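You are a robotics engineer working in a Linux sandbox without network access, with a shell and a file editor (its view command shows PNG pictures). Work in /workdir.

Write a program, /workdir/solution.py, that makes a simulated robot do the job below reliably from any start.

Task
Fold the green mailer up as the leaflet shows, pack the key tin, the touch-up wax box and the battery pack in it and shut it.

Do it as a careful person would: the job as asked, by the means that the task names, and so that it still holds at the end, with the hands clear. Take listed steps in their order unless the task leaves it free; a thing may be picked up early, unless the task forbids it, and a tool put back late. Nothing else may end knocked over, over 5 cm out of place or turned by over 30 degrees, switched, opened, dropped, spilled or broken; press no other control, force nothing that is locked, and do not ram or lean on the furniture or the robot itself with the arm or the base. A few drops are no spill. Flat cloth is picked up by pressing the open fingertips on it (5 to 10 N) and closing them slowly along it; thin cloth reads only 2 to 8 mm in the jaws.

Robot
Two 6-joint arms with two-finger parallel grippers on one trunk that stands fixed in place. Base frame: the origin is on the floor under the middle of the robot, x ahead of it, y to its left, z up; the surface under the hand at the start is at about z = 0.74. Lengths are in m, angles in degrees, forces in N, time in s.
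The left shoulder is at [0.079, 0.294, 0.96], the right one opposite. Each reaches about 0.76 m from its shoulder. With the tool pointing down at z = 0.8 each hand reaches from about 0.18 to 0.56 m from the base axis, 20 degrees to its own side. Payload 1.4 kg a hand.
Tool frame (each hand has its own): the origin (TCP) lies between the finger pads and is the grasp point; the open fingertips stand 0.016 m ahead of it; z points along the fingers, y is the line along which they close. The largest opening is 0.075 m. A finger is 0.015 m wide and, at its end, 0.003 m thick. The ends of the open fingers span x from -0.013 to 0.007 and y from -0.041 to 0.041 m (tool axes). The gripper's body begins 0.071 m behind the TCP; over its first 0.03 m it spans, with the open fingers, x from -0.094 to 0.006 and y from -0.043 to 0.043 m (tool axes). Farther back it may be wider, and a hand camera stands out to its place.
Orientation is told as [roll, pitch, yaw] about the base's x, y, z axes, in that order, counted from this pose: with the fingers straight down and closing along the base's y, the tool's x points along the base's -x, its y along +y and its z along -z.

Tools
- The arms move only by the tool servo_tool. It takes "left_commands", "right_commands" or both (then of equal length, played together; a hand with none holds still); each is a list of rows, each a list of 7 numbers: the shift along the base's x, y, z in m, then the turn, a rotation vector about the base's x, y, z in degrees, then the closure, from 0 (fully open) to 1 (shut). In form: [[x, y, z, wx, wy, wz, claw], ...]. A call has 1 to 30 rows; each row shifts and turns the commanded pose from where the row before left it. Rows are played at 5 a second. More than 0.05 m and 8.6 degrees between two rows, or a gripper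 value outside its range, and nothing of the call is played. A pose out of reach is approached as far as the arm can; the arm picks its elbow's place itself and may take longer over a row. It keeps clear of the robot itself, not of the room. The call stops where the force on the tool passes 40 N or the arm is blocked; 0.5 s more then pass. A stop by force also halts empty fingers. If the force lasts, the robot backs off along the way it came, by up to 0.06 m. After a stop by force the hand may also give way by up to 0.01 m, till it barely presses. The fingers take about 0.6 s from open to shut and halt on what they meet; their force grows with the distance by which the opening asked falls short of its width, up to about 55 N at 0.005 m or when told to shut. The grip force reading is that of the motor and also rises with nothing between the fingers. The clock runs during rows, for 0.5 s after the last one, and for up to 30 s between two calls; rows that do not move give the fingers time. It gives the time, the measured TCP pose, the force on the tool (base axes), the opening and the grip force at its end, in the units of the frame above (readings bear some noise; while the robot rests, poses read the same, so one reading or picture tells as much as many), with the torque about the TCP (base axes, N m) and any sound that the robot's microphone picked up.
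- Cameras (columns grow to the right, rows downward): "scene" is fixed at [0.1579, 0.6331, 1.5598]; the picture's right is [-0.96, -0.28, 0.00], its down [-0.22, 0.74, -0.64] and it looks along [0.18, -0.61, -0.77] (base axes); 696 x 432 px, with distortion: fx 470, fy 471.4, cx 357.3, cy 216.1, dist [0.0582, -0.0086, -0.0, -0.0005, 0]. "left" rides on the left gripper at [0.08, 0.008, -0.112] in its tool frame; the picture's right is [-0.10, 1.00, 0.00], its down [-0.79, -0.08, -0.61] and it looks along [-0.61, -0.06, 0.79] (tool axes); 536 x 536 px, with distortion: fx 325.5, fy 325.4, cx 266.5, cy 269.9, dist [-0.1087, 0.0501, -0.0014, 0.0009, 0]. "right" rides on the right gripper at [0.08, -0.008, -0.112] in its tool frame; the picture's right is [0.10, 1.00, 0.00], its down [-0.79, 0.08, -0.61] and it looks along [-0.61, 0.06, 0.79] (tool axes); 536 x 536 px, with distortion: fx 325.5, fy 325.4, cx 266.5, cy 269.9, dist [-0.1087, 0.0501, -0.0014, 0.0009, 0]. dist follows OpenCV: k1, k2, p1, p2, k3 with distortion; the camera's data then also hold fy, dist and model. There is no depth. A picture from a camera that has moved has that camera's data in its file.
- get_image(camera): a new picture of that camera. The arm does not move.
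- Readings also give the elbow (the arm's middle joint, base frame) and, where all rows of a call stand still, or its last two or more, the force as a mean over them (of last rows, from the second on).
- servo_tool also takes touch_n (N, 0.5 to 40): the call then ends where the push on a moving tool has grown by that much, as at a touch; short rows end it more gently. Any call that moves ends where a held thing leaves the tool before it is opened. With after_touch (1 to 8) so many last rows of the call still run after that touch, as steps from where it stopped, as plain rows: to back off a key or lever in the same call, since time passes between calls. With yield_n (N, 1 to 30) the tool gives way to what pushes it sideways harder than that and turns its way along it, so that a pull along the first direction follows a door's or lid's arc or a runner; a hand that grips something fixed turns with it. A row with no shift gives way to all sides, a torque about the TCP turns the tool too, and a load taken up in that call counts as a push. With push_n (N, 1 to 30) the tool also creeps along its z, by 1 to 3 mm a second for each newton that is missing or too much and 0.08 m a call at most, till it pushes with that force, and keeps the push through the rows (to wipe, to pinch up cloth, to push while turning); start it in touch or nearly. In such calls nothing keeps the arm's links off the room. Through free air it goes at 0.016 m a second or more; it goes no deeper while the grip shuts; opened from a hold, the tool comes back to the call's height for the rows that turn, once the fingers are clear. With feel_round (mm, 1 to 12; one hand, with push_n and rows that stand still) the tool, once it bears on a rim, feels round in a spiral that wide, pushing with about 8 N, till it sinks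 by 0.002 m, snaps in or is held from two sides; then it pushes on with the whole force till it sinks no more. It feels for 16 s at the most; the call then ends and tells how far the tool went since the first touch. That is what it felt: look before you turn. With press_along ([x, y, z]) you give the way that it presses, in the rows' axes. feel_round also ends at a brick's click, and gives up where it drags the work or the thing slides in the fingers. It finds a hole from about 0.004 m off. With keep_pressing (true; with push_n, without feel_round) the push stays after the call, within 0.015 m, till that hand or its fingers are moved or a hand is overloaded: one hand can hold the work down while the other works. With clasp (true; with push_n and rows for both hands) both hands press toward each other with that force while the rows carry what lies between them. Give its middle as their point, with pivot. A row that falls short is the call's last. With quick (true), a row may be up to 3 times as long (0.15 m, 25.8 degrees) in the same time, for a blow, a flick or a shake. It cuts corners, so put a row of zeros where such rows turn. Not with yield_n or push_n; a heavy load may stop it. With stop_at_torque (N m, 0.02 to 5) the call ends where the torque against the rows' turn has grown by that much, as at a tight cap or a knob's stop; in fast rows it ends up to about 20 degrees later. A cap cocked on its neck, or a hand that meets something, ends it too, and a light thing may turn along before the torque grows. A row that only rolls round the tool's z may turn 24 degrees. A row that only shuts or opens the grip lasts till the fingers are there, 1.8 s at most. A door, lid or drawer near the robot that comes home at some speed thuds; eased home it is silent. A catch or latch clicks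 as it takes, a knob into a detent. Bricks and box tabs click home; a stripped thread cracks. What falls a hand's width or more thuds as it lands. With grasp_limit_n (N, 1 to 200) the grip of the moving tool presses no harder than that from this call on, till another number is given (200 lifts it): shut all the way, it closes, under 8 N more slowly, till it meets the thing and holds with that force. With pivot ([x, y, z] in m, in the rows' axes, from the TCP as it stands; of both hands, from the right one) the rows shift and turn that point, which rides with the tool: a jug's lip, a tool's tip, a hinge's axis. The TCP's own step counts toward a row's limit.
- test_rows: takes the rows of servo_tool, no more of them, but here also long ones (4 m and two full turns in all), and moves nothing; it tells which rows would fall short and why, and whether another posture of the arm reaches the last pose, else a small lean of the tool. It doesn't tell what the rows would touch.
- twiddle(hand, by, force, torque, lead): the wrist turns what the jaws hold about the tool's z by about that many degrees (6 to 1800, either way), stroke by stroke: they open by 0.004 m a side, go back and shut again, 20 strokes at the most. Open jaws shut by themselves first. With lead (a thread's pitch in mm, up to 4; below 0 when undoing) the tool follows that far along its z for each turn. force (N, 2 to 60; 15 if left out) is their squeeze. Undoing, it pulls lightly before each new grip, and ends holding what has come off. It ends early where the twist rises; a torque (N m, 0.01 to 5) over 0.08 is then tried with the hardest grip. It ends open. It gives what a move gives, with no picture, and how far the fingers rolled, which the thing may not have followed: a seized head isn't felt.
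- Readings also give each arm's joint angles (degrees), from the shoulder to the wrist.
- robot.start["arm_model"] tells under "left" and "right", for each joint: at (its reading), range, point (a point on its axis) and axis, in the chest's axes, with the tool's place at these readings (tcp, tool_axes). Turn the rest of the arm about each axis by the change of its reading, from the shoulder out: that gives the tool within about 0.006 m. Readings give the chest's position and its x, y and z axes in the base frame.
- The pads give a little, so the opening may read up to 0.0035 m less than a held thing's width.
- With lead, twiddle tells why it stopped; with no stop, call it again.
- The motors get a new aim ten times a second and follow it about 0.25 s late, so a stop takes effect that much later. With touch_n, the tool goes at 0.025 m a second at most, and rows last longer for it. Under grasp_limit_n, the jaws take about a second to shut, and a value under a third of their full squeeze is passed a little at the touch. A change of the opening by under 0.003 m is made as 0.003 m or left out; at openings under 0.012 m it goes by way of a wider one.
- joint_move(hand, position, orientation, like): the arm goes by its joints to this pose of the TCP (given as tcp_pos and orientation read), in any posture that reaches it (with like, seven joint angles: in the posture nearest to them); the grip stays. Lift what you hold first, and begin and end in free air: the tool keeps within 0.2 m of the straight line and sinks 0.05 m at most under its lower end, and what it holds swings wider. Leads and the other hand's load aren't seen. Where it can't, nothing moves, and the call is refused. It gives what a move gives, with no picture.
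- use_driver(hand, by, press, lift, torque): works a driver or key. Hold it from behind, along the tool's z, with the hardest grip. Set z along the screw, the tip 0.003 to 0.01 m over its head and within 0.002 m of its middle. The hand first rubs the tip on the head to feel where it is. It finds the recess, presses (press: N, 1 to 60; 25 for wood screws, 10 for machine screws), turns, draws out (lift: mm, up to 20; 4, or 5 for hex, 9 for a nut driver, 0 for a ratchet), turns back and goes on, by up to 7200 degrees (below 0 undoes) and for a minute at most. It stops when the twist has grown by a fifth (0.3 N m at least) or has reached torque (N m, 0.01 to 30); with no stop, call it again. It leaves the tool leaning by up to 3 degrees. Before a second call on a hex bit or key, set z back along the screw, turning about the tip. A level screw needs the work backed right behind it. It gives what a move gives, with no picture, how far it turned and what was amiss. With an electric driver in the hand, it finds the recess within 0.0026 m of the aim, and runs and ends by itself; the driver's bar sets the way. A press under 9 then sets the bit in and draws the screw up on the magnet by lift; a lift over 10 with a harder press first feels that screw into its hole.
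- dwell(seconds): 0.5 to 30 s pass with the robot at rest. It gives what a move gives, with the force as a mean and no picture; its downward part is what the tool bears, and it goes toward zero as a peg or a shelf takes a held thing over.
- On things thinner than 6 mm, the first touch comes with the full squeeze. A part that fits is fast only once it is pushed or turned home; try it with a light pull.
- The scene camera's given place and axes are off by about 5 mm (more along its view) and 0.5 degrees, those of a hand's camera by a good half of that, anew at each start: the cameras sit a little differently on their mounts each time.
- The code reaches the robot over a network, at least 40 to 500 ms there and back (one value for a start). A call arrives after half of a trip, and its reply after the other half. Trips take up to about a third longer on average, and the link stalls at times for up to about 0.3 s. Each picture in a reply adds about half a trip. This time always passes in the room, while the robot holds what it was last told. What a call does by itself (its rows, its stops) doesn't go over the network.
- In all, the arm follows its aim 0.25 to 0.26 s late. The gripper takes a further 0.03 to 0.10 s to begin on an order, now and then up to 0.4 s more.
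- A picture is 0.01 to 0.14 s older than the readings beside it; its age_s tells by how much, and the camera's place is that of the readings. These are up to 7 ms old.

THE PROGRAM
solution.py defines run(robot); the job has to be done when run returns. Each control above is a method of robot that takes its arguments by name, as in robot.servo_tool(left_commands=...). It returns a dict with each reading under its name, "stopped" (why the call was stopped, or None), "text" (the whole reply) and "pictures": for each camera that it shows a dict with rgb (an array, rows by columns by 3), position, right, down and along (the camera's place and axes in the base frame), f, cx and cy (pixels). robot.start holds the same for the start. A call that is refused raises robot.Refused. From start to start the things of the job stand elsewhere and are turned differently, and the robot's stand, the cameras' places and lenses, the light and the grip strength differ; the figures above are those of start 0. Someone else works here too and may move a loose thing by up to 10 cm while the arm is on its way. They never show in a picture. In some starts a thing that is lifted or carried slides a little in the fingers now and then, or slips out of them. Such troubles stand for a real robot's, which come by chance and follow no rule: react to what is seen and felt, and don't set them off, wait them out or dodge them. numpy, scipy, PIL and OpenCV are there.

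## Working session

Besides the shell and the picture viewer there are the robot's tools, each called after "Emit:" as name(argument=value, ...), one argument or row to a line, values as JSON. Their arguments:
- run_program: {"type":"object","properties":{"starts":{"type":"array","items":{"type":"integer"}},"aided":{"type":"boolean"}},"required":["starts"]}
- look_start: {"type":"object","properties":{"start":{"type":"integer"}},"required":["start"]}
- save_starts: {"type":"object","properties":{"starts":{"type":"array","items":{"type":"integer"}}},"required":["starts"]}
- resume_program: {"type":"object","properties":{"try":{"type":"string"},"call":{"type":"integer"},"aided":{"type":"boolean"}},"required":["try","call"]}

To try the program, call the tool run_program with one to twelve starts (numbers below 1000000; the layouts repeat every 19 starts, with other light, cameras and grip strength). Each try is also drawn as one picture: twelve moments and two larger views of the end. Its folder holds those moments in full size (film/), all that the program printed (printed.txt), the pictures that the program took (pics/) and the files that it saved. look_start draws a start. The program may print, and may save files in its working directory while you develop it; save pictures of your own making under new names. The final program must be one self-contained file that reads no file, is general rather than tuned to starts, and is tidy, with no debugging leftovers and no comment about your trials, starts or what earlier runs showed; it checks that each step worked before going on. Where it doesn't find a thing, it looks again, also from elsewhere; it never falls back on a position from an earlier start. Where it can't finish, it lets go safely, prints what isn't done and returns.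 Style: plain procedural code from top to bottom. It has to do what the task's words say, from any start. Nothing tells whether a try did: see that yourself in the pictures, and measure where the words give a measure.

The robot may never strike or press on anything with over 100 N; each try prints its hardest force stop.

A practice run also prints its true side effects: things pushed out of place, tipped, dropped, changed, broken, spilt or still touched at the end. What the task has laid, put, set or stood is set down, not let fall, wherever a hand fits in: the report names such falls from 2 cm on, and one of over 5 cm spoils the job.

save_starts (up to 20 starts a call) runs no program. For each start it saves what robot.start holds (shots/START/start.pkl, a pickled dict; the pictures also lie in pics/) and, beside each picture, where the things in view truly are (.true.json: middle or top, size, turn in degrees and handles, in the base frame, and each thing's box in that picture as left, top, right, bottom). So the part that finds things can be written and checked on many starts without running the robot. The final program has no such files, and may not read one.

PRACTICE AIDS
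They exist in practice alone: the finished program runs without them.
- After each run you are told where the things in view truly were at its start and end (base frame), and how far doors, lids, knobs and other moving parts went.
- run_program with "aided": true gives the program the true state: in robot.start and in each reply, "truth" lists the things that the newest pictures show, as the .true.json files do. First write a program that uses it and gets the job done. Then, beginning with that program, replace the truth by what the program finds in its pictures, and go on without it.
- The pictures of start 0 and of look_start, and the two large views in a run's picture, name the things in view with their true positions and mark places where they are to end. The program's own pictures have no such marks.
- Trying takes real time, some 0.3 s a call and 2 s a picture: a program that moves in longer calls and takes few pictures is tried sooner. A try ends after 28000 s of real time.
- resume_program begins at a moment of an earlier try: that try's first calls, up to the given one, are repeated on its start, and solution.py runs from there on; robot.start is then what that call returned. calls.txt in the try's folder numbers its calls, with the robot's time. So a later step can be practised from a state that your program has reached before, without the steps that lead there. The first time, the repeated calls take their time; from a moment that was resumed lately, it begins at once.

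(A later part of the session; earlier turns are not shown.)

```bash
cd /workdir/src; cat a_kin.py b_model.py
```

```text
"""Folds the green mailer, packs the three things in it and shuts it.

Lengths are in mm and angles in degrees; metres appear only in the robot's calls.
The mailer's frame has its origin under the middle of its base, x toward the lid, y to the left.
"""
from types import SimpleNamespace

import cv2
import numpy as np
from scipy import ndimage
from scipy.spatial.transform import Rotation

S = SimpleNamespace()

HANDS = ("left", "right")
SIDE = {"left": 1, "right": -1}
OTHER = {"left": "right", "right": "left"}
TABLE = 740.0
DOWN = np.diag([-1.0, 1.0, -1.0])
TIP = np.array([0.0, 0.0, 16.0])
OPENING = 75.0
RAD = np.pi / 180


class Trouble(Exception):
    pass


# ---------------------------------------------------------------- rotations and arms

def vec(*v):
    return np.array(v, float)


def unit(v):
    return np.asarray(v, float) / np.linalg.norm(v)


def turn(w):
    """Matrix of the rotation vector w."""
    return cv2.Rodrigues(np.asarray(w, float) * RAD)[0]


def turn_of(R):
    return Rotation.from_matrix(R).as_rotvec(degrees=True)


def rx(a):
    return turn([a, 0, 0])


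def ry(a):
    return turn([0, a, 0])


def rz(a):
    return turn([0, 0, a])


JOINT_RANGE = np.array([[-148, 173], [-88, 118], [2, 175], [-88, 88], [2, 178], [-118, 118]], float)


def arm_chain(h, q):
    """TCP, tool axes, and a point and the direction of each joint's axis at the angles q."""
    s = SIDE[h]
    points = np.array([[60, 300, 919.1], [80, 300, 960], [80, 300, 1224], [20, 300, 1469],
                       [-19.5, 300, 1543], [20, 264.7, 1543]]) * [1, s, 1]
    axes = np.array([[0, 0, -s], [0, 1, 0], [0, 1, 0], [0, 1, 0], [-s, 0, 0], [0, 1, 0]], float)
    R, t = np.eye(3), np.zeros(3)
    for j in range(6):
        points[j], axes[j] = t + R @ points[j], R @ axes[j]
        step = turn(axes[j] * q[j])
        R, t = step @ R, points[j] + step @ (t - points[j])
    return t + R @ [64, 133.7 * s, 1543], R @ [[1, 0, 0], [0, 0, -s], [0, s, 0]], points, axes


def arm_pose(h, q):
    return arm_chain(h, q)[:2]


def arm_angles(h, p, R):
    """Joint angles for a tool pose, and how far they are inside the arm's range."""
    mirror = np.diag([1.0, SIDE[h], 1.0])
    R = mirror @ R @ mirror
    wrist = mirror @ p - R @ [44, 0, 166.3] - [60, 300, 960]
    q1 = -np.arctan2(wrist[1], wrist[0]) / RAD
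    R = rz(q1) @ R
    q5 = np.arccos(np.clip(-R[1, 2], -1, 1)) / RAD
    pitch = np.arctan2(R[0, 2], R[2, 2]) / RAD % 360
    roll = (ry(pitch) @ rx(-q5)).T @ R @ rx(-90)
    x = np.hypot(*wrist[:2]) - 20 - 74 * np.sin(pitch * RAD)
    z = wrist[2] - 74 * np.cos(pitch * RAD)
    upper, fore = 264.0, np.hypot(60, 245)
    bend = np.arccos(np.clip((x * x + z * z - upper ** 2 - fore ** 2) / (2 * upper * fore), -1, 1))
    q2 = (np.arctan2(x, z) - np.arctan2(fore * np.sin(bend), upper + fore * np.cos(bend))) / RAD
    q3 = (bend + np.arctan2(60, 245)) / RAD
    q = vec(q1, q2, q3, pitch - q2 - q3, q5, np.arctan2(roll[0, 2], roll[0, 0]) / RAD)
    spare = min((q - JOINT_RANGE[:, 0]).min(), (JOINT_RANGE[:, 1] - q).min(), upper + fore - np.hypot(x, z) - 4)
    return q, spare


def block(x, y, z):
    return np.array([[a, b, c] for a in x for b in y for c in z], float)


def tube(a, b, radius):
    along = unit(b - a)
    u = unit(np.cross(along, [0.3, 0.5, 0.8]))
    ring = [np.cos(t) * u + np.sin(t) * np.cross(along, u) for t in np.arange(10) * np.pi / 5]
    return np.vstack([a + (b - a) * k + radius * np.array(ring) for k in np.linspace(0, 1, 6)])


def arm_parts(h, q, gap):
    """Convex point sets that cover the fingers, the gripper and the arm."""
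    p, R, points, axes = arm_chain(h, q)
    parts = [np.vstack([block((back, 6), (s * gap / 2, s * (gap / 2 + thick)), (z,))
                        for z, back, thick in ((16, -6, 2), (-40, -50, 21), (-66, -94, 28))]) for s in (1, -1)]
    parts += [block((-94, 6), (-45, 45), (-101, -66)), tube(vec(-44, 0, -100), vec(-44, 0, -200), 33),
              block((-14, 40, 102), (-20, 20), (-136, -108))]
    wrist = p - R @ [44, 0, 166.3]
    return [part @ R.T + p for part in parts] + [
        tube(wrist - 35 * SIDE[h] * axes[4], wrist + 90 * SIDE[h] * axes[4], 34), tube(wrist, points[3], 42),
        tube(points[3], points[2], 50), tube(points[2], points[1], 50)]


# ---------------------------------------------------------------- the mailer

HALF_CARD = 1.4


def cut_out():
    """Each panel as its parent, a point and the direction of its hinge, and its outline in the flat blank."""
    def mirrored(points):
        return [(x, -y) for x, y in points[::-1]]

    def whole(points):
        return points + mirrored(points)

    panels = {
        "base": (None, None, None, whole([(-59, 98.3), (59, 98.3)])),
        "front": ("base", (-59, 0), (0, 1), whole([(-121.8, 10), (-121.8, 95.1), (-59, 95.1)])),
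        "back": ("base", (59, 0), (0, -1), whole([(59, 95.1), (119.5, 95.1), (122.1, 88)])),
        "lid": ("back", (122.1, 0), (0, -1), whole([(122.1, 87.2), (236.3, 87.2)])),
        "flap": ("lid", (236.3, 0), (0, -1),
                 whole([(236.3, 82.5), (273, 82.5), (283, 79.5), (290.2, 71.7), (293, 62)]))}
    ear = [(63, 95.1), (63, 147), (66, 150), (104, 150), (117.7, 124), (119.7, 95.1)]
    wing = [(123.5, 87.2), (129, 105), (141, 120), (157, 132.3), (173, 141.1), (210, 141.1), (228.6, 87.2)]
    for h, s in SIDE.items():
        for name, parent, outline in (
                ("front ear", "front", [(-x, y) for x, y in ear[::-1]]),
                ("back ear", "back", ear),
                ("outer", "base", [(-59.5, 98.3), (-59.5, 161.4), (59.5, 161.4), (59.5, 98.3)]),
                ("top", h + " outer", [(-56, 161.4), (-55.6, 168.2), (55.6, 168.2), (56, 161.4)]),
                ("inner", h + " top", [(-55.6, 168.2), (-52.5, 229.6), (52.5, 229.6), (55.6, 168.2)]),
                ("wing", "lid", wing)):
            panels[h + " " + name] = (parent, (0, s * outline[0][1]), (s, 0), outline if s > 0 else mirrored(outline))
    return panels


PANELS = cut_out()
NAMES = list(PANELS)
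OUTLINES = [np.array(PANELS[name][3], float) for name in NAMES]


def lineage(name):
    return [] if name is None else [name] + lineage(PANELS[name][0])


CARRIES = np.array([[a in lineage(b) for b in NAMES] for a in NAMES])


def inside(points, outline, margin=0.0):
    """Which points lie within a convex outline, by at least the margin."""
    sides = np.roll(outline, -1, 0) - outline
    sides = sides / np.linalg.norm(sides, axis=1)[:, None]
    d = points[..., None, :] - outline
    return (d[..., 0] * sides[:, 1] - d[..., 1] * sides[:, 0] >= margin).all(-1)


def outline_marks():
    """Points along all outlines: place, outward direction, panel, and the hinge they lie on (0 on a cut edge)."""
    marks = []
    for i, outline in enumerate(OUTLINES):
        for a, b in zip(outline, np.roll(outline, -1, 0)):
            length = np.linalg.norm(b - a)
            count = int((length - 3) / 4)
            for k in range(count):
                t = (b - a) / length
                p, out = a + t * (1.5 + (length - 3) * (k + 0.5) / count), vec(-t[1], t[0])
                beyond = [j for j, other in enumerate(OUTLINES) if j != i and inside(p + out, other)]
                notch = p[0] < -120 and abs(p[1]) < 10
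                tab = abs(p[1]) > 229 and 18 < abs(p[0]) < 42
                if not (notch or tab):
                    marks.append((*p, *out, i, max(i, beyond[0]) if beyond else 0))
    marks = np.array(marks)
    return marks[:, :2], marks[:, 2:4], marks[:, 4].astype(int), marks[:, 5].astype(int)


MARK_AT, MARK_OUT, MARK_PANEL, MARK_HINGE = outline_marks()

# The estimate holds the mailer's place, its hinge angles and the errors of the arms and the cameras.
PLACE = np.arange(3)
ANGLE = {name: 2 + i for i, name in enumerate(NAMES) if i}
OFFSET = {"left": 19 + np.arange(6), "right": 25 + np.arange(6)}
SAG = {"left": 31 + np.arange(6), "right": 37 + np.arange(6)}
MOUNT = {"left": 43 + np.arange(6), "right": 49 + np.arange(6), "scene": 55 + np.arange(6)}
SAG_SPREAD = vec(0.25, 0.3, 0.35, 0.5, 0.4, 0.5)


def begin_estimate():
    spread = np.full(61, 0.15)
    spread[PLACE] = 20, 20, 5
    for h in HANDS:
        spread[OFFSET[h]] = 1, 0.8, 1, 2.5, 1.4, 2
        spread[SAG[h]] = SAG_SPREAD
        spread[MOUNT[h]] = 0.25, 0.25, 0.25, 2, 2, 2
    spread[MOUNT["scene"]] = 0.4, 0.4, 0.4, 4, 4, 6
    S.x, S.cov = np.zeros(61), np.diag(spread ** 2)
    S.seen_at = {h: np.zeros(6) for h in HANDS}


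def angle(name):
    return S.x[ANGLE[name]]


def expect(name, value, spread):
    i = ANGLE[name]
    S.x[i] = value
    S.cov[i, :] = S.cov[:, i] = 0
    S.cov[i, i] = spread ** 2


def may_have_moved(shift, yaw):
    S.cov[PLACE, PLACE] += vec(shift, shift, yaw) ** 2


def mailer_frame(x=None):
    x = S.x if x is None else x
    return vec(x[0], x[1], TABLE), rz(x[2])


def panel_frames(x):
    """Origin and axes of each panel's mid-plane in the base frame, for points given as in the flat blank."""
    origin, R = mailer_frame(x)
    frames = {"base": (origin + [0, 0, HALF_CARD], R)}
    for name in NAMES[1:]:
        parent, point, axis, _ = PANELS[name]
        t, R = frames[parent]
        fold, point = turn(vec(*axis, 0) * x[ANGLE[name]]), vec(*point, 0)
        frames[name] = t + R @ (point - fold @ point), R @ fold
    return frames


def on_panel(name, point, angles=None):
    """Where a point of a panel is in the mailer's frame, with some of the hinges set to other angles."""
    x = S.x.copy()
    x[PLACE] = 0
    for hinge, value in (angles or {}).items():
        x[ANGLE[hinge]] = value
    t, R = panel_frames(x)[name]
    return t + R @ np.asarray(point, float) - [0, 0, TABLE]
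```

```bash
cd /workdir/src; cat d_motion.py f_fold.py
```

```text
# ---------------------------------------------------------------- moving

STIFFNESS = vec(5200, 5200, 4000, 330, 300, 170)


def begin(robot):
    S.robot, S.reply = robot, robot.start
    S.aim = {h: read_pose(robot.start, h) for h in HANDS}
    S.gap = {h: OPENING for h in HANDS}
    begin_estimate()


def pad(sign, gap):
    """The end of one finger's pad, in the tool's frame."""
    return vec(0, sign * gap / 2, 16)


def at(point, R, tip=TIP):
    """The TCP pose that puts a point of the tool at a point of the mailer's frame."""
    origin, axes = mailer_frame()
    return origin + axes @ (np.asarray(point, float) - R @ tip), axes @ R


def pushing(h, point, R, force, tip=TIP):
    """The pose to ask of the soft joints, so that the tool stands at the point and pushes with this force."""
    p, R = at(point, R, tip)
    q, spare = arm_angles(h, p, R)
    if spare < -3:
        raise Trouble("a place is out of the %s hand's reach" % h)
    _, _, points, axes = arm_chain(h, q)
    return arm_pose(h, q + np.cross(axes, p + R @ tip - points) @ mailer_frame()[1] @ force / STIFFNESS)


def true_pose(h):
    q = arm_angles(h, *read_pose(S.reply, h))[0]
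    return arm_pose(h, q + joint_error(h, q))


def tip_place(h, tip=TIP):
    """Where a point of the tool is, in the mailer's frame."""
    p, R = true_pose(h)
    origin, axes = mailer_frame()
    return axes.T @ (p + R @ tip - origin)


def aim_for(h, pose):
    q = arm_angles(h, *pose)[0]
    q, spare = arm_angles(h, *arm_pose(h, q - joint_error(h, q)))
    if spare < 0.5 or arm_angles(h, *pose)[1] < -3:
        raise Trouble("a place is out of the %s hand's reach" % h)
    return arm_pose(h, q)


def ease(h, pose, gap=OPENING):
    """How far a pose is from the end of the arm's range, and from the plate on the robot's chest."""
    q, spare = arm_angles(h, *pose)
    points = np.vstack(arm_parts(h, q, gap)[:5])
    plate = np.hypot(np.maximum(points[:, 0] - 165, 0), np.maximum(np.abs(points[:, 2] - 822) - 23, 0)).min()
    return min(spare, plate - 22)


def leaned(h, pose, tip=TIP):
    """The pose with the tool leaning about its tip, as far as the arm needs to reach there with ease."""
    p, R = pose
    point = p + R @ tip
    axis = unit(np.cross(point - [60, 300 * SIDE[h], 0], [0, 0, 1]))
    for lean in range(0, 70, 3):
        tilted = turn(axis * lean) @ R
        if arm_angles(h, point - tilted @ tip, tilted)[1] > 9:
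            return point - tilted @ tip, tilted
    return pose


def line(h, poses, step=30.0, swivel=8.0):
    """Rows along straight lines through the poses. A pose may carry the jaws' gap as a third item."""
    rows, (p0, R0), gap0 = [], S.aim[h], S.gap[h]
    for pose in poses:
        (p1, R1), gap1 = aim_for(h, pose[:2]), pose[2] if len(pose) > 2 else gap0
        w = turn_of(R1 @ R0.T)
        count = int(max(np.linalg.norm(p1 - p0) / step, np.linalg.norm(w) / swivel)) + 1
        rows += [(p0 + (p1 - p0) * k, turn(w * k) @ R0, gap0 + (gap1 - gap0) * k) for k in np.arange(1, count + 1) / count]
        p0, R0, gap0 = p1, R1, gap1
    return rows


def arc(h, pose, gap=None):
    """Rows along which all joints turn evenly to the pose."""
    q0, q1 = arm_angles(h, *S.aim[h])[0], arm_angles(h, *aim_for(h, pose))[0]
    fine = [arm_pose(h, q0 + (q1 - q0) * k / 8) for k in range(9)]
    count = int(8 * max(max(np.linalg.norm(a[0] - b[0]) / 40, np.linalg.norm(turn_of(a[1] @ b[1].T)) / 8)
                        for a, b in zip(fine, fine[1:]))) + 1
    return [(*arm_pose(h, q0 + (q1 - q0) * k / count), S.gap[h] if gap is None else gap) for k in range(1, count + 1)]


def play(paths, **options):
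    """Plays rows for one hand or both. Tells whether all of them were played."""
    count = max(len(rows) for rows in paths.values())
    for first in range(0, count, 30):
        commands = {}
        for h, rows in paths.items():
            commands[h + "_commands"] = []
            for k in range(first, min(count, first + 30)):
                (p0, R0), (p1, R1, gap) = S.aim[h], rows[min(k, len(rows) - 1)]
                row = [*(p1 - p0) / 1000, *turn_of(R1 @ R0.T), np.clip(1 - gap / OPENING, 0, 1)]
                commands[h + "_commands"].append([float(value) for value in row])
                S.aim[h], S.gap[h] = (p1, R1), gap
        S.reply = S.robot.servo_tool(**commands, **options)
        if S.reply["stopped"] or any("out of reach" in key for key in S.reply):
            for h in paths:
                S.aim[h] = read_pose(S.reply, h)
            return False
    return True


def glide(h, poses, step=30.0, **options):
    return play({h: line(h, poses, step)}, **options)


def swing(h, pose, gap=None):
    return play({h: arc(h, pose, gap)})


def follow(h, poses, steady=None, most=40.0):
    """Takes a hand through the poses against a load, by adding what it lags behind to each next aim.
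    The steady hand keeps its place in the same way."""
    goals = {steady: true_pose(steady)} if steady else {}
    for goals[h] in poses:
        paths = {}
        for hand, (p, R, *gap) in goals.items():
            lag = S.aim[hand][0] - read_pose(S.reply, hand)[0]
            paths[hand] = line(hand, [(p + lag * min(1, most / (np.linalg.norm(lag) + 1e-6)), R, *gap)], 9)
        if not play(paths):
            return False
    return True


def set_gap(h, gap, **options):
    return play({h: [(*S.aim[h], gap)]}, **options)


def sided(h, R):
    """A pose of the left hand, as it is for the left hand or mirrored for the right one."""
    mirror = np.diag([1.0, SIDE[h], 1.0])
    return mirror @ R @ mirror


def rest_pose(h):
    return vec(310, 370 * SIDE[h], 950), sided(h, rz(-20) @ DOWN)


def rest(*hands):
    play({h: arc(h, rest_pose(h)) for h in hands})


# ---------------------------------------------------------------- folding

CARD = 2 * HALF_CARD
UP = vec(0, 0, 1)


def spot(h, x, y, z):
    """A point for the left hand, as it is for the left hand or mirrored for the right one."""
    return vec(x, y * SIDE[h], z)


def slide(h, points, R, tip=TIP, step=30.0, **options):
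    return glide(h, [at(point, R, tip) for point in points], step, **options)


def hold(h, point, R, force=22.0):
    """Presses the mailer onto the table with the shut fingers."""
    R = mailer_frame()[1].T @ leaned(h, at(point, R))[1]
    swing(h, at(point + 85 * UP, R), 0)
    press(h, point, R, force)


def press(h, point, R, force):
    point = vec(*point[:2], CARD + 3)
    glide(h, [at(point + 9 * UP, R)] + [pushing(h, point, R, -UP * force * k) for k in (0, 0.15, 0.4, 0.7, 1)], 14)
    say(h)
    if S.reply[h + "_contact_force"][2] < 8:
        raise Trouble("the %s hand found nothing to press on" % h)
    may_have_moved(3, 1)


def ease_off(h, *shifts):
    """Takes the push off the tool and moves it on by these shifts in the mailer's frame."""
    p, R = true_pose(h)
    glide(h, [(p, R)] + [(p + mailer_frame()[1] @ shift, R) for shift in shifts], 20)


def back_out(h, distance=90.0):
    p, R = true_pose(h)
    glide(h, [(p + 2 * UP, R), (p + 10 * UP - distance * R[:, 2], R)], 25)


def pry(h, edge, out, length, R, finger, top, preload=25.0, gap=46.0):
    """Presses one pad against the edge of a flat panel and carries the edge up by friction, which leaves the
    panel standing open a little."""
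    tip = pad(finger, gap)
    swing(h, at(edge + 8 * out + 60 * UP, R, tip), gap)
    slide(h, [edge + 8 * out + 14 * UP], R, tip)
    may_have_moved(1.5, 0.5)
    look(h)
    slide(h, [edge + 5 * out + 5 * UP, edge + 5 * out - 4 * UP], R, tip, 5)
    say(h, tip)
    slide(h, [edge + out * (5 - (preload + 5) * k / 6) + UP * (k / 2 - 4) for k in range(1, 7)], R, tip)
    say(h, tip)
    path = [edge - out * preload + UP * z for z in np.arange(-0.3, 3.5, 0.7)]
    path += [edge + out * (length * (np.cos(a * RAD) - 1) - preload) + UP * length * np.sin(a * RAD)
             for a in np.linspace(6, top, 13)]
    slide(h, path, R, tip)
    say(h, tip); peek(h)
    ease_off(h, 0.6 * length * out - 0.1 * length * UP, 0.6 * length * out + 30 * UP)
    may_have_moved(5, 2)


def side_poses(h):
    """Tool axes for the hand that pries the side wall on its side, and for the other hand, which holds the blank."""
    return sided(h, rx(-16) @ DOWN), sided(h, ry(-10) @ rx(40) @ DOWN)


def raise_handle(h):
    """Bends up the inner wall of one side."""
    R, holding = side_poses(h)
    hold(OTHER[h], spot(h, 0, 118, 0), holding, 15)
    pry(h, spot(h, 0, 229.6, 0), spot(h, 0, 1, 0), 65, R, SIDE[h], 65)
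    expect(h + " inner", 0, 4)
    look(h, {h + " top": (-3, 50)})
    if angle(h + " top") + angle(h + " inner") < 15:
        raise Trouble("no handle")


def take_handle(h):
    """Stands the inner wall upright between the jaws and grips it."""
    R, outer = sided(h, rx(-25) @ DOWN), pad(SIDE[h], OPENING)
    end = on_panel(h + " inner", spot(h, 0, 229.6, 0))
    start = spot(h, 22, abs(end[1]) + 12, 0)
    swing(h, at(start + 80 * UP, R, outer), OPENING)
    slide(h, [start + 8 * UP], R, outer)
    glide(h, [(*at(spot(h, 22, y, z), R, pad(SIDE[h], gap)), gap) for y, z, gap in ((202, 9, 50), (178, 15, 10))], 8)
    set_gap(h, 0, grasp_limit_n=200)
    expect(h + " top", 20, 12)
    expect(h + " inner", 45, 12)


def tilted(point, tilt, pivot=-122.0):
    """A point of the blank, when the blank is tilted up about a line across it."""
    return vec(pivot, 0, 0) + ry(-tilt) @ (point - vec(pivot, 0, 0))


def handle_pose(h, tilt, slope=65):
    """The hand's pose on the handle, for a tilt of the blank and a slope of the handle."""
    R = sided(h, rx(slope - 90) @ DOWN)
    return at(tilted(spot(h, 22, 166.5, 3) - 16 * R[:, 2], tilt), ry(-tilt) @ R)


def move_by_handle(h, goal, tilt):
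    """Slides the mailer to the goal by the gripped wall and tilts its far end up on the way."""
    start, poses = S.x[PLACE].copy(), []
    for k in np.linspace(0.1, 1, 10):
        S.x[PLACE] = start + (goal - start) * k
        poses.append(handle_pose(h, tilt * k))
    glide(h, poses, 12)


def drop_handle(h, tilt):
    p, R = handle_pose(h, tilt, 45)
    glide(h, [(p, R), (p, R, 20), (p - 15 * R[:, 2], R, 40), (p - 80 * R[:, 2], R)], 12)
    expect(h + " top", 10, 5)
    expect(h + " inner", 36, 8)


def lid_axes(h, point, slope):
    """Tool axes with which the flat side of the shut fingers lies under the lid."""
    spin = max(min(slope - 90, 0), -np.interp(point[2], (55, 115), (5, 65)))
    return sided(h, rz(5) @ rx(-np.interp(slope, (90, 135), (75, 54))) @ DOWN @ rz(spin))


def lid_pose(h, point, slope):
    return at(point, lid_axes(h, point, slope))


def polar(h, hinge, slope, radius, y):
    """A point at this slope and distance from a hinge across the blank."""
    return spot(h, hinge + radius * np.cos(slope * RAD), y, HALF_CARD + radius * np.sin(slope * RAD))


def across(h, back, aside):
    """Tool axes with the jaws closing along the mailer's x, leaning toward the robot and to the hand's side."""
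    return sided(h, ry(-back) @ rx(-aside) @ rz(-90) @ DOWN)


def prop_lid(h, goal):
    """Brings the blank to the goal and leaves it tilted, with its lid on the other hand's fingers."""
    o = OTHER[h]
    take_handle(h)
    move_by_handle(h, goal, 32)
    say(h); peek(h)
    swing(o, lid_pose(o, spot(o, 150, 190, 100), 90), 0)
    glide(o, [lid_pose(o, spot(o, x, y, z), 28) for x, y, z in ((150, 175, 55), (150, 68, 55), (135, 68, 115), (128, 68, 140))], 15)
    say(o); peek('scene')
    drop_handle(h, 32)
    peek('scene')


def crease_front(h):
    """Holds the front wall down while the other hand lifts all the rest."""
    o = OTHER[h]
    hold(h, spot(h, -92, 30, 0), across(h, 14, 12))
    peek(h, 'scene')
    glide(o, [lid_pose(o, polar(o, -59, a, 235, 68), a + 10) for a in range(36, 85, 6)], 15)
    say(o); peek('scene')
    glide(o, [lid_pose(o, polar(o, -59, a, 235, 68), a + 10) for a in range(78, 29, -6)], 20)
    back_out(h, 80)
    peek('scene')


def crease_moment(length, angle, rest=0.0):
    """What a crease of this length takes to be bent to an angle from where it rests, in N mm."""
    return 0.055 * length * np.clip(angle - rest, 0, 20 + 0.38 * (angle - 20))


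def press_base(h):
    """Presses the tilted base flat, which bends the back wall up over the other hand's fingers."""
    hold(h, spot(h, -38, 76, 0), across(h, 26, 28))
    may_have_moved(10, 3)
    expect("lid", 6, 4)
    expect(OTHER[h] + " wing", 10, 6)
    look(h, {"back": (20, 80), "front": (15, 55)})


def fold_back(h, most):
    """Sweeps the lid far over the base with the other hand, so that the back wall springs back to upright."""
    o, start = OTHER[h], angle("back") - 8

    def pose(a, moment):
        radius = np.interp(a, (60, 95, 112, 160), (130, 120, 112, 95))
        point = polar(o, 59, a - 2, radius, 62)
        force = ry(-a) @ vec(-np.interp(a, (90, 110, 160), (0, 1, 0.35)), 0, 1) * moment / radius
        return pushing(o, point, lid_axes(o, point, a), force)

    glide(o, [pose(a, crease_moment(190, a, start - 20)) for a in np.linspace(start + 14, 112, 9)], 12)
    expect("back", 112, 5)
    say(o); peek('scene')
    ease_off(h, spot(h, -30, 20, 50), spot(h, -40, 190, 60))
    peek('scene')
    glide(o, [pose(a, crease_moment(190, a)) for a in np.linspace(116, most, 9)], 8)
    expect("back", 85, 5)
    say(o); peek('scene')
    angles = np.linspace(most - 8, 62, 10)
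    glide(o, [pose(a, crease_moment(190, a, 95)) for a in angles]
          + [at(polar(o, 59, 62, 125, 200), lid_axes(o, 110 * UP, 90))], 18)
    rest(*HANDS)
    may_have_moved(10, 3)
    expect("lid", 2, 3)
    expect(o + " wing", 4, 4)
    look("scene", {"back": (60, 110)})


def fold_front(h, most):
    """Sweeps the front wall far over the base, so that it springs back to upright."""
    o, start, R, tip = OTHER[h], angle("front"), across(h, 20, 33), pad(-SIDE[h], 30)

    def pose(a, moment, away=0.0):
        radius = np.interp(a, (70, 160), (53, 47))
        point = polar(h, -59, 180 - a, radius, 42) if a > 70 else polar(h, -59, 180 - a, 63, 48) + 10 * R[:, 2]
        normal = vec(np.sin(a * RAD), 0, np.cos(a * RAD))
        return pushing(h, point - normal * HALF_CARD - vec(away, 0, 0), R, normal * moment / radius, tip)

    hold(o, spot(o, 18, 38, 0), across(o, 20, 31), 25)
    p, axes = pose(start, 0, 14)
    swing(h, (p + 60 * UP, axes), 30)
    look(h)
    glide(h, [pose(start, 0, 14)] + [pose(a, crease_moment(190, a, start)) for a in np.linspace(start, 122, 14)], 12)
    expect("front", 122, 5)
    say(h, tip); peek(h, o)
    ease_off(o, spot(o, 0, 35, 50), spot(o, -10, 170, 85))
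    glide(h, [pose(a, crease_moment(190, a)) for a in np.linspace(126, most, 7)], 8)
    expect("front", 85, 5)
    say(h, tip); peek(h)
    p, axes = pose(72, 0, 6)
    glide(h, [pose(a, crease_moment(190, a, 95)) for a in np.linspace(most - 10, 80, 8)] + [(p, axes), (p + 60 * UP, axes)], 14)
    may_have_moved(6, 2)
    look(h, {"front": (60, 110)})


def upright(h, back=25.0, aside=0.0):
    """Tool axes with the jaws closing along the mailer's y, leaning away from the lid and to the hand's side."""
    return sided(h, rx(-aside) @ ry(-back) @ DOWN)


def fold_ears(h, most=142.0):
    """Sweeps the two ears of one side far in, so that they spring back to about square."""
    for wall, s, back, aside in (("front", -1, 10, 33), ("back", 1, 20, 51)):
        ear = "%s %s ear" % (h, wall)
        hinge = on_panel(wall, spot(h, s * 93, 95.1, 0))

        def pose(e, moment, radius=45.0, away=0.0):
            along = spot(h, -s * np.sin(e * RAD), np.cos(e * RAD), 0)
            behind = spot(h, s * np.cos(e * RAD), np.sin(e * RAD), 0)
            R = across(h, back, np.interp(e, (35, 110), (aside, 33)))
            return pushing(h, hinge + radius * along + (6 + away) * behind, R, -behind * moment / radius)

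        start = angle(ear)
        p, axes = pose(start, 0, 75, 14)
        swing(h, (p + 50 * UP, axes), 0)
        glide(h, [(p, axes), pose(start, 0, 46, 12)]
              + [pose(e, crease_moment(57, e, start)) for e in np.linspace(start, most, 14)], 12)
        expect(ear, 75, 8)
        say(h); peek(h)
        p, axes = pose(70, 0, 44, 6)
        glide(h, [pose(e, crease_moment(57, e, 80)) for e in np.linspace(most - 12, 80, 6)]
              + [(p, axes), (p + spot(h, -15, 20, 70), axes)], 14)
        may_have_moved(3, 1)
        look(h, {ear: (45, 105)})
```

```bash
cd /workdir/src; cat c_vision.py e_find.py
```

```text
# ---------------------------------------------------------------- seeing the mailer

def read_pose(reply, h):
    R = Rotation.from_euler("xyz", reply[h + "_orientation"], degrees=True).as_matrix() @ DOWN
    return np.array(reply[h + "_tcp_pos"]) * 1000, R


def make_shot(reply, name):
    """A picture with its camera's data, its green parts and the arms' readings."""
    data = reply["pictures"][name]
    rgb = cv2.GaussianBlur(data["rgb"].astype(np.float32), (0, 0), 0.8)
    excess = rgb[..., 1] - rgb[..., 0]
    green = np.clip((excess / (rgb[..., 1] + rgb[..., 0] + 8) - 0.02) / 0.09, 0, 1) * (rgb[..., 1] > 0.97 * rgb[..., 2])
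    shot = SimpleNamespace(
        name=name, rgb=rgb, excess=excess, green=green.astype(np.float32), lens=data,
        place=np.array(data["position"]) * 1000, axes=np.array([data["right"], data["down"], data["along"]]).T,
        q={h: arm_angles(h, *read_pose(S.reply, h))[0] for h in HANDS},
        gap={h: S.reply[h + "_finger_gap"] * 1000 for h in HANDS})
    if name in HANDS:
        keep = sag_kept(name, shot.q[name])
        i = SAG[name]
        S.x[i] *= keep
        S.cov[i, :] *= keep
        S.cov[:, i] *= keep
        S.cov[i, i] += (1 - keep ** 2) * SAG_SPREAD ** 2 + 0.08 ** 2
        S.seen_at[name] = shot.q[name]
    return shot


def take(name):
    return make_shot(S.robot.get_image(camera=name), name)


def sag_kept(h, q):
    return np.exp(-np.linalg.norm((q - S.seen_at[h]) * [1, 1, 1, 1, 1, 0.5]) / 70)


def joint_error(h, q, x=None):
    x = S.x if x is None else x
    return x[OFFSET[h]] + x[SAG[h]] * sag_kept(h, q)


def twists(points, axes):
    return np.hstack([np.cross(points, axes), axes]) * RAD


def camera_of(shot, x):
    """The camera's true place and axes, and how each unknown moves it (as a twist)."""
    place, axes, moves = shot.place, shot.axes, np.zeros((len(x), 6))
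    if shot.name in HANDS:
        h, q = shot.name, shot.q[shot.name]
        p0, R0 = arm_pose(h, q)
        p1, R1, points, joint_axes = arm_chain(h, q + joint_error(h, q, x))
        place, axes = p1 + R1 @ R0.T @ (place - p0), R1 @ R0.T @ axes
        moves[OFFSET[h]] = twists(points, joint_axes)
        moves[SAG[h]] = moves[OFFSET[h]] * sag_kept(h, q)
    i = MOUNT[shot.name]
    place = place + axes @ x[i[3:]]
    moves[i[:3]], moves[i[3:], :3] = twists(place, axes.T), axes.T
    return place, axes @ turn(x[i[:3]]), moves


def project(shot, camera, points):
    local = (points - camera[0]) @ camera[1]
    u, v = (local[..., k] / np.maximum(local[..., 2], 1) for k in (0, 1))
    k1, k2, p1, p2, k3 = shot.lens["dist"]
    r2 = np.minimum(u * u + v * v, 2.0)
    scale = 1 + r2 * (k1 + r2 * (k2 + r2 * k3))
    return np.stack([shot.lens["f"] * (u * scale + 2 * p1 * u * v + p2 * (r2 + 2 * u * u)) + shot.lens["cx"],
                     shot.lens["fy"] * (v * scale + 2 * p2 * u * v + p1 * (r2 + 2 * v * v)) + shot.lens["cy"]], -1)


def sample(image, pixels):
    pixels = np.clip(pixels, -9, 9999).astype(np.float32)
    flat = pixels.reshape(len(pixels), -1, 2)
    return cv2.remap(image, flat[..., 0], flat[..., 1], cv2.INTER_LINEAR).reshape(pixels.shape[:-1] + image.shape[2:])


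def clear_view(shot):
    """1 where neither arm covers the picture."""
    camera = camera_of(shot, S.x)
    mask = np.ones(shot.green.shape, np.uint8)
    for h in HANDS:
        parts = arm_parts(h, shot.q[h] + joint_error(h, shot.q[h]), shot.gap[h])
        for part in parts[:4] if h == shot.name else parts:
            part = part[(part - camera[0]) @ camera[1][:, 2] > 25]
            if len(part) > 2:
                cv2.fillConvexPoly(mask, cv2.convexHull(np.clip(project(shot, camera, part), -3e3, 3e3).astype(np.int32)), 0)
    return cv2.erode(mask, np.ones((11, 11), np.uint8), borderValue=0).astype(np.float32)


def visible_edges(shot, x, panels):
    """The outline marks of these panels that the camera should see: pixel, outward direction, panel, and how
    each unknown shifts them along that direction."""
    camera = camera_of(shot, x)
    frames = list(panel_frames(x).values())
    origins, axes = np.array([f[0] for f in frames]), np.array([f[1] for f in frames])
    folded = np.r_[True, x[3:19] > 40]
    use = np.flatnonzero(panels[MARK_PANEL] & folded[MARK_HINGE])
    panel, R = MARK_PANEL[use], axes[MARK_PANEL[use]]
    points = origins[panel] + np.einsum("nij,nj->ni", R[:, :, :2], MARK_AT[use])
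    out = np.einsum("nij,nj->ni", R[:, :, :2], MARK_OUT[use])
    rays = camera[0] - points
    facing = (rays * R[:, :, 2]).sum(1) / np.linalg.norm(rays, axis=1)
    points = points + HALF_CARD * np.sign(facing)[:, None] * R[:, :, 2]
    pixels = project(shot, camera, points)
    good = (np.abs(facing) > 0.2) & (-rays @ camera[1][:, 2] > 40) & ((MARK_HINGE[use] == 0) | (facing < 0))
    if good.any():
        good &= sample(shot.clear, pixels) > 0.9
    for i, outline in enumerate(OUTLINES):
        a, b = (points - origins[i]) @ axes[i], (camera[0] - origins[i]) @ axes[i]
        share = a[:, 2] / (a[:, 2] - b[2] + 1e-9)
        hit = (a + (b - a) * share[:, None])[:, :2]
        good &= ~((share > 0) & (share < 1) & (panel != i) & inside(hit, outline, -1.5))
    points, pixels, out, panel, normal = points[good], pixels[good], out[good], panel[good], R[good, :, 2]
    slopes = np.stack([project(shot, camera, points + 0.1 * e) - pixels for e in np.eye(3)], -1) * 10
    across = np.einsum("nij,nj->ni", slopes, np.cross(normal, out))[:, ::-1] * [1, -1]
    across *= (np.sign(np.einsum("ni,nij,nj->n", across, slopes, out)) / (np.linalg.norm(across, axis=1) + 1e-9))[:, None]
    g = np.einsum("ni,nij->nj", across, slopes)
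    lines = np.hstack([g, np.cross(points, g)])
    J = -lines @ camera[2].T
    J[:, :2] = g[:, :2]
    J[:, 2] = lines @ twists(origins[:1], axes[:1, :, 2])[0]
    for i, name in enumerate(NAMES[1:], 1):
        _, point, axis, _ = PANELS[name]
        hinge = twists(origins[i] + axes[i] @ vec(*point, 0), axes[i] @ vec(*axis, 0))
        J[:, ANGLE[name]] = lines @ hinge * CARRIES[i, panel]
    return pixels, across, panel, J


def edge_profile(shot, pixels, across, reach):
    """How much the picture looks like green ending, at each whole pixel from -reach to reach across the edges."""
    path = pixels[:, None] + across[:, None] * np.arange(-reach - 3, reach + 4)[:, None]
    green, excess, clear = sample(shot.green, path), sample(shot.excess, path), sample(shot.clear, path)
    drop = np.minimum(green[:, :-6], green[:, 1:-5]) - np.minimum(green[:, 4:-2], green[:, 5:-1])
    return np.maximum(drop, 0) * clear[:, 3:-3], excess[:, 2:-4] - excess[:, 4:-2]


def search_edges(shot, panels):
    """The best start for a fit among all estimates that the present uncertainty allows."""
    pixels, across, _, J = visible_edges(shot, S.x, panels)
    if len(J) < 8:
        return S.x
    values, vectors = np.linalg.eigh(S.cov)
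    root = vectors * np.sqrt(np.maximum(values, 0))
    _, sizes, ways = np.linalg.svd(J @ root, full_matrices=False)
    root = root @ ways[:max(1, (sizes > 0.15 * np.sqrt(len(J))).sum())].T
    shifts = J @ root
    width = np.median(np.linalg.norm(shifts, axis=1))
    reach = int(np.clip(3 * np.linalg.norm(shifts, axis=1).max(), 6, 90))
    profile = edge_profile(shot, pixels, across, reach)[0]
    tries, rng = np.zeros((1, root.shape[1])), np.random.default_rng(0)
    for spread in (1.2, 0.6, 0.35, 0.2, 0.12, 0.07, 0.04):
        blur = max(1.0, 0.35 * spread * width)
        score = np.minimum(ndimage.gaussian_filter1d(profile, blur, axis=1) * max(1, 0.6 * blur), 1)
        score[:, [0, -1]] = 0
        tries = np.vstack([tries, tries[rng.integers(len(tries), size=1500)] + rng.normal(0, spread, (1500, root.shape[1]))])
        at = np.clip(np.rint(tries @ shifts.T).astype(int) + reach, 0, 2 * reach)
        total = score[np.arange(len(J)), at].sum(1) - 0.8 * (tries ** 2).sum(1)
        tries = tries[np.argsort(-total)[:25]]
    return S.x + root @ tries[0]


def fit_edges(shot, panels):
    """Fits the estimate to the edges of these panels. Gives it with its covariance, and how many marks of each
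    panel were found and were to be seen."""
    x, prior = search_edges(shot, panels), np.linalg.inv(S.cov + 1e-9 * np.eye(len(S.x)))
    for reach in (9, 6, 4, 3):
        pixels, across, panel, J = visible_edges(shot, x, panels)
        if len(J) < 8:
            return S.x, S.cov, np.zeros(len(NAMES)), np.zeros(len(NAMES))
        profile, slope = edge_profile(shot, pixels, across, reach)
        rows, steps = np.arange(len(J)), np.arange(-reach, reach + 1)
        k = np.clip((slope * (profile > 0.45) * np.exp(-0.7 * (steps / reach) ** 2)).argmax(1), 1, 2 * reach - 1)
        before, peak, after = slope[rows, k - 1], slope[rows, k], slope[rows, k + 1]
        found = (profile[rows, k] > 0.45) & (peak >= np.maximum(before, after)) & (peak > 2)
        miss = steps[k] + (after - before) / (2 * np.maximum(2 * peak - before - after, 1e-3)) * found
        step = np.zeros(len(x))
        for _ in range(4):
            weight = found / (1 + ((miss - J @ step) / (0.35 * reach)) ** 2) / 1.6 ** 2
            information = prior + J.T @ (J * weight[:, None])
            step = np.linalg.solve(information, J.T @ (weight * miss) - prior @ (x - S.x))
        x = x + step
    found &= np.abs(miss - J @ step) < 1.8
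    return x, np.linalg.inv(information), np.bincount(panel, found, len(NAMES)), np.bincount(panel, None, len(NAMES))


def scan_hinge(shot, name, low, high, panels):
    """The angle of a hinge at which the picture shows most of the edges that it carries."""
    x, scores = S.x.copy(), []
    values = np.arange(low, high + 0.1, 1.5)
    for x[ANGLE[name]] in values:
        pixels, across, _, _ = visible_edges(shot, x, panels & CARRIES[NAMES.index(name)])
        scores.append((edge_profile(shot, pixels, across, 2)[0].max(1) - 0.15).sum() if len(pixels) else 0)
    return values[np.argmax(scores)], max(scores)


def fit_all(shot, unsure):
    sure = ~CARRIES[[NAMES.index(name) for name in unsure]].any(0)
    if unsure:
        before = S.x.copy()
        S.x = fit_edges(shot, sure)[0].copy()
        for k, (name, (low, high)) in enumerate(unsure.items()):
            later = CARRIES[[NAMES.index(n) for n in list(unsure)[k + 1:]]].any(0)
            value, score = scan_hinge(shot, name, low, high, ~later)
            if score > 4:
                before[ANGLE[name]] = value
            expect(name, before[ANGLE[name]], 3 if score > 4 else (high - low) / 4)
        S.x = before
    return fit_edges(shot, np.ones(len(NAMES), bool))


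def track(shot, unsure=None):
    """Brings the estimate up to date with a picture, also where the mailer has moved more than it should have.
    unsure gives hinges with the ranges to search them in. Tells how many marks of each panel were found and
    how many were to be seen."""
    shot.clear = clear_view(shot)
    x, cov, fits = S.x, S.cov, []
    for shift, yaw in ((0, 0), (10, 3), (30, 8)):
        S.x, S.cov = x.copy(), cov.copy()
        may_have_moved(shift, yaw)
        fit = fit_all(shot, unsure or {})
        fits.append((fit[2].sum() * 0.88 ** len(fits) - 4 * len(fits), fit))
        if shift and max(f[2].sum() / (f[3].sum() + 9) for _, f in fits) > 0.5:
            break
    S.x, S.cov, found, shown = max(fits, key=lambda entry: entry[0])[1]
    return dict(zip(NAMES, found)), dict(zip(NAMES, shown))


def look(name, unsure=None):
    return track(take(name), unsure)


def correct(J, miss, spread):
    gain = S.cov @ J.T @ np.linalg.inv(J @ S.cov @ J.T + np.eye(len(miss)) * spread ** 2)
    S.x, S.cov = S.x + gain @ miss, S.cov - gain @ J @ S.cov


# ---------------------------------------------------------------- finding the mailer and the hands

MAP_X, MAP_Y = np.arange(-100, 950, 4.0), np.arange(-650, 650, 4.0)


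def table_map(shot, image, height=3.0):
    """A picture as seen from straight above, with the mask of what it covers."""
    camera = camera_of(shot, S.x)
    grid = np.stack([*np.meshgrid(MAP_X, MAP_Y, indexing="ij"), np.full((len(MAP_X), len(MAP_Y)), TABLE + height)], -1)
    rays = grid - camera[0]
    pixels = project(shot, camera, grid)
    ahead = rays @ camera[1][:, 2] > 0.6 * np.linalg.norm(rays, axis=-1)
    return sample(image, pixels), sample(clear_view(shot), pixels) * ahead


def match_blank(shots):
    """The place of the flat blank that agrees best with the green in these pictures, and the share that agrees."""
    maps = [table_map(shot, shot.green) for shot in shots]
    cover = sum(seen for _, seen in maps)
    evidence = (sum((2 * green - 1) * seen for green, seen in maps) / np.maximum(cover, 1)).astype(np.float32)
    best = (-1, None)
    for yaw in np.arange(-180, 180, 3.0):
        shape = np.zeros((161, 161), np.uint8)
        for outline in OUTLINES:
            cv2.fillConvexPoly(shape, np.rint((outline @ rz(yaw)[:2, :2].T / 4 + 80)[:, ::-1]).astype(np.int32), 1)
        kernel = 1.5 * shape.astype(np.float32) - 0.5 * cv2.dilate(shape, np.ones((11, 11), np.uint8))
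        score = cv2.filter2D(evidence, -1, kernel, borderType=cv2.BORDER_CONSTANT) / np.abs(kernel).sum()
        i, j = np.unravel_index(score.argmax(), score.shape)
        if score[i, j] > best[0]:
            best = score[i, j], vec(MAP_X[i], MAP_Y[j], yaw)
    return best[1], best[0]


def side_view(h, x):
    return vec(x, 230 * SIDE[h], 930), sided(h, rz(-80) @ rx(0) @ DOWN)


def find_blank():
    rest(*HANDS)
    shots = [take("scene")]
    place, share = match_blank(shots)
    for h in HANDS:
        if share < 0.65:
            swing(h, side_view(h, 380))
            shots.append(take(h))
            rest(h)
            place, share = match_blank(shots)
    if share < 0.4:
        raise Trouble("the flat mailer was not found")
    S.x[PLACE] = place
    track(shots[0])


def find_fingertips(shot):
    """Corrects the camera's place on its mount from where the open fingertips show against the green card."""
    h = shot.name
    p, R = arm_pose(h, shot.q[h] + joint_error(h, shot.q[h]))
    camera, rows, misses = camera_of(shot, S.x), [], []
    for s in (1, -1):
        tip = p + R @ [6, s * (shot.gap[h] / 2 + 2), 16]
        pixel = project(shot, camera, tip)
        along = unit(pixel - project(shot, camera, tip - R @ [0, 5 * s * 0.3, 5]))
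        a, b = np.meshgrid(np.arange(-26, 18, 0.25), np.arange(-22, 22, 0.25), indexing="ij")
        window = pixel + a[..., None] * along + b[..., None] * vec(along[1], -along[0])
        excess = sample(shot.excess, window)
        card = np.median(excess[-20:])
        labels = ndimage.label(excess < (card + np.percentile(excess[:40], 10)) / 2)[0]
        finger = labels == np.argmax(np.bincount(labels[0], minlength=2)[1:]) + 1
        if np.median(sample(shot.green, window)[-20:]) < 0.8 or not finger.any() or a[finger].max() > 16:
            return False
        seen = window[finger & (a > a[finger].max() - 2)].mean(0)
        slopes = np.stack([project(shot, camera, tip + 0.1 * e) - pixel for e in np.eye(3)], -1) * 10
        J = np.zeros((2, len(S.x)))
        J[:, MOUNT[h]] = -np.hstack([slopes, np.cross(tip, slopes)]) @ camera[2][MOUNT[h]].T
        rows.append(J)
        misses.append(seen - pixel)
    correct(np.vstack(rows), np.concatenate(misses), 0.7)
    return True


def learn_arm(h):
    """Looks at the flat blank from several postures, which shows the errors of the arm's readings."""
    s = SIDE[h]
    middle = vec(np.clip(S.x[0], 300, 390), S.x[1], TABLE)
    for shift, R in (((20, 80, 170), rz(-30) @ ry(-5)), ((0, 80, 120), rz(-80) @ ry(-5)),
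                     ((30, 60, 130), rz(-50) @ ry(5) @ rx(-20)), ((10, 60, 100), rz(-50) @ ry(-20) @ rx(15)),
                     ((40, 30, 100), rz(10))):
        swing(h, leaned(h, (middle + vec(*shift) * [1, s, 1], sided(h, R @ DOWN))), OPENING)
        look(h)
    for x in (0, 15, 30):
        swing(h, leaned(h, (vec(np.clip(S.x[0], 285, 420) + x, S.x[1], TABLE + 60), sided(h, rz(-20) @ ry(-8) @ DOWN))))
        shot = take(h)
        found = find_fingertips(shot)
        track(shot)
        if found:
            break
    rest(h)
```

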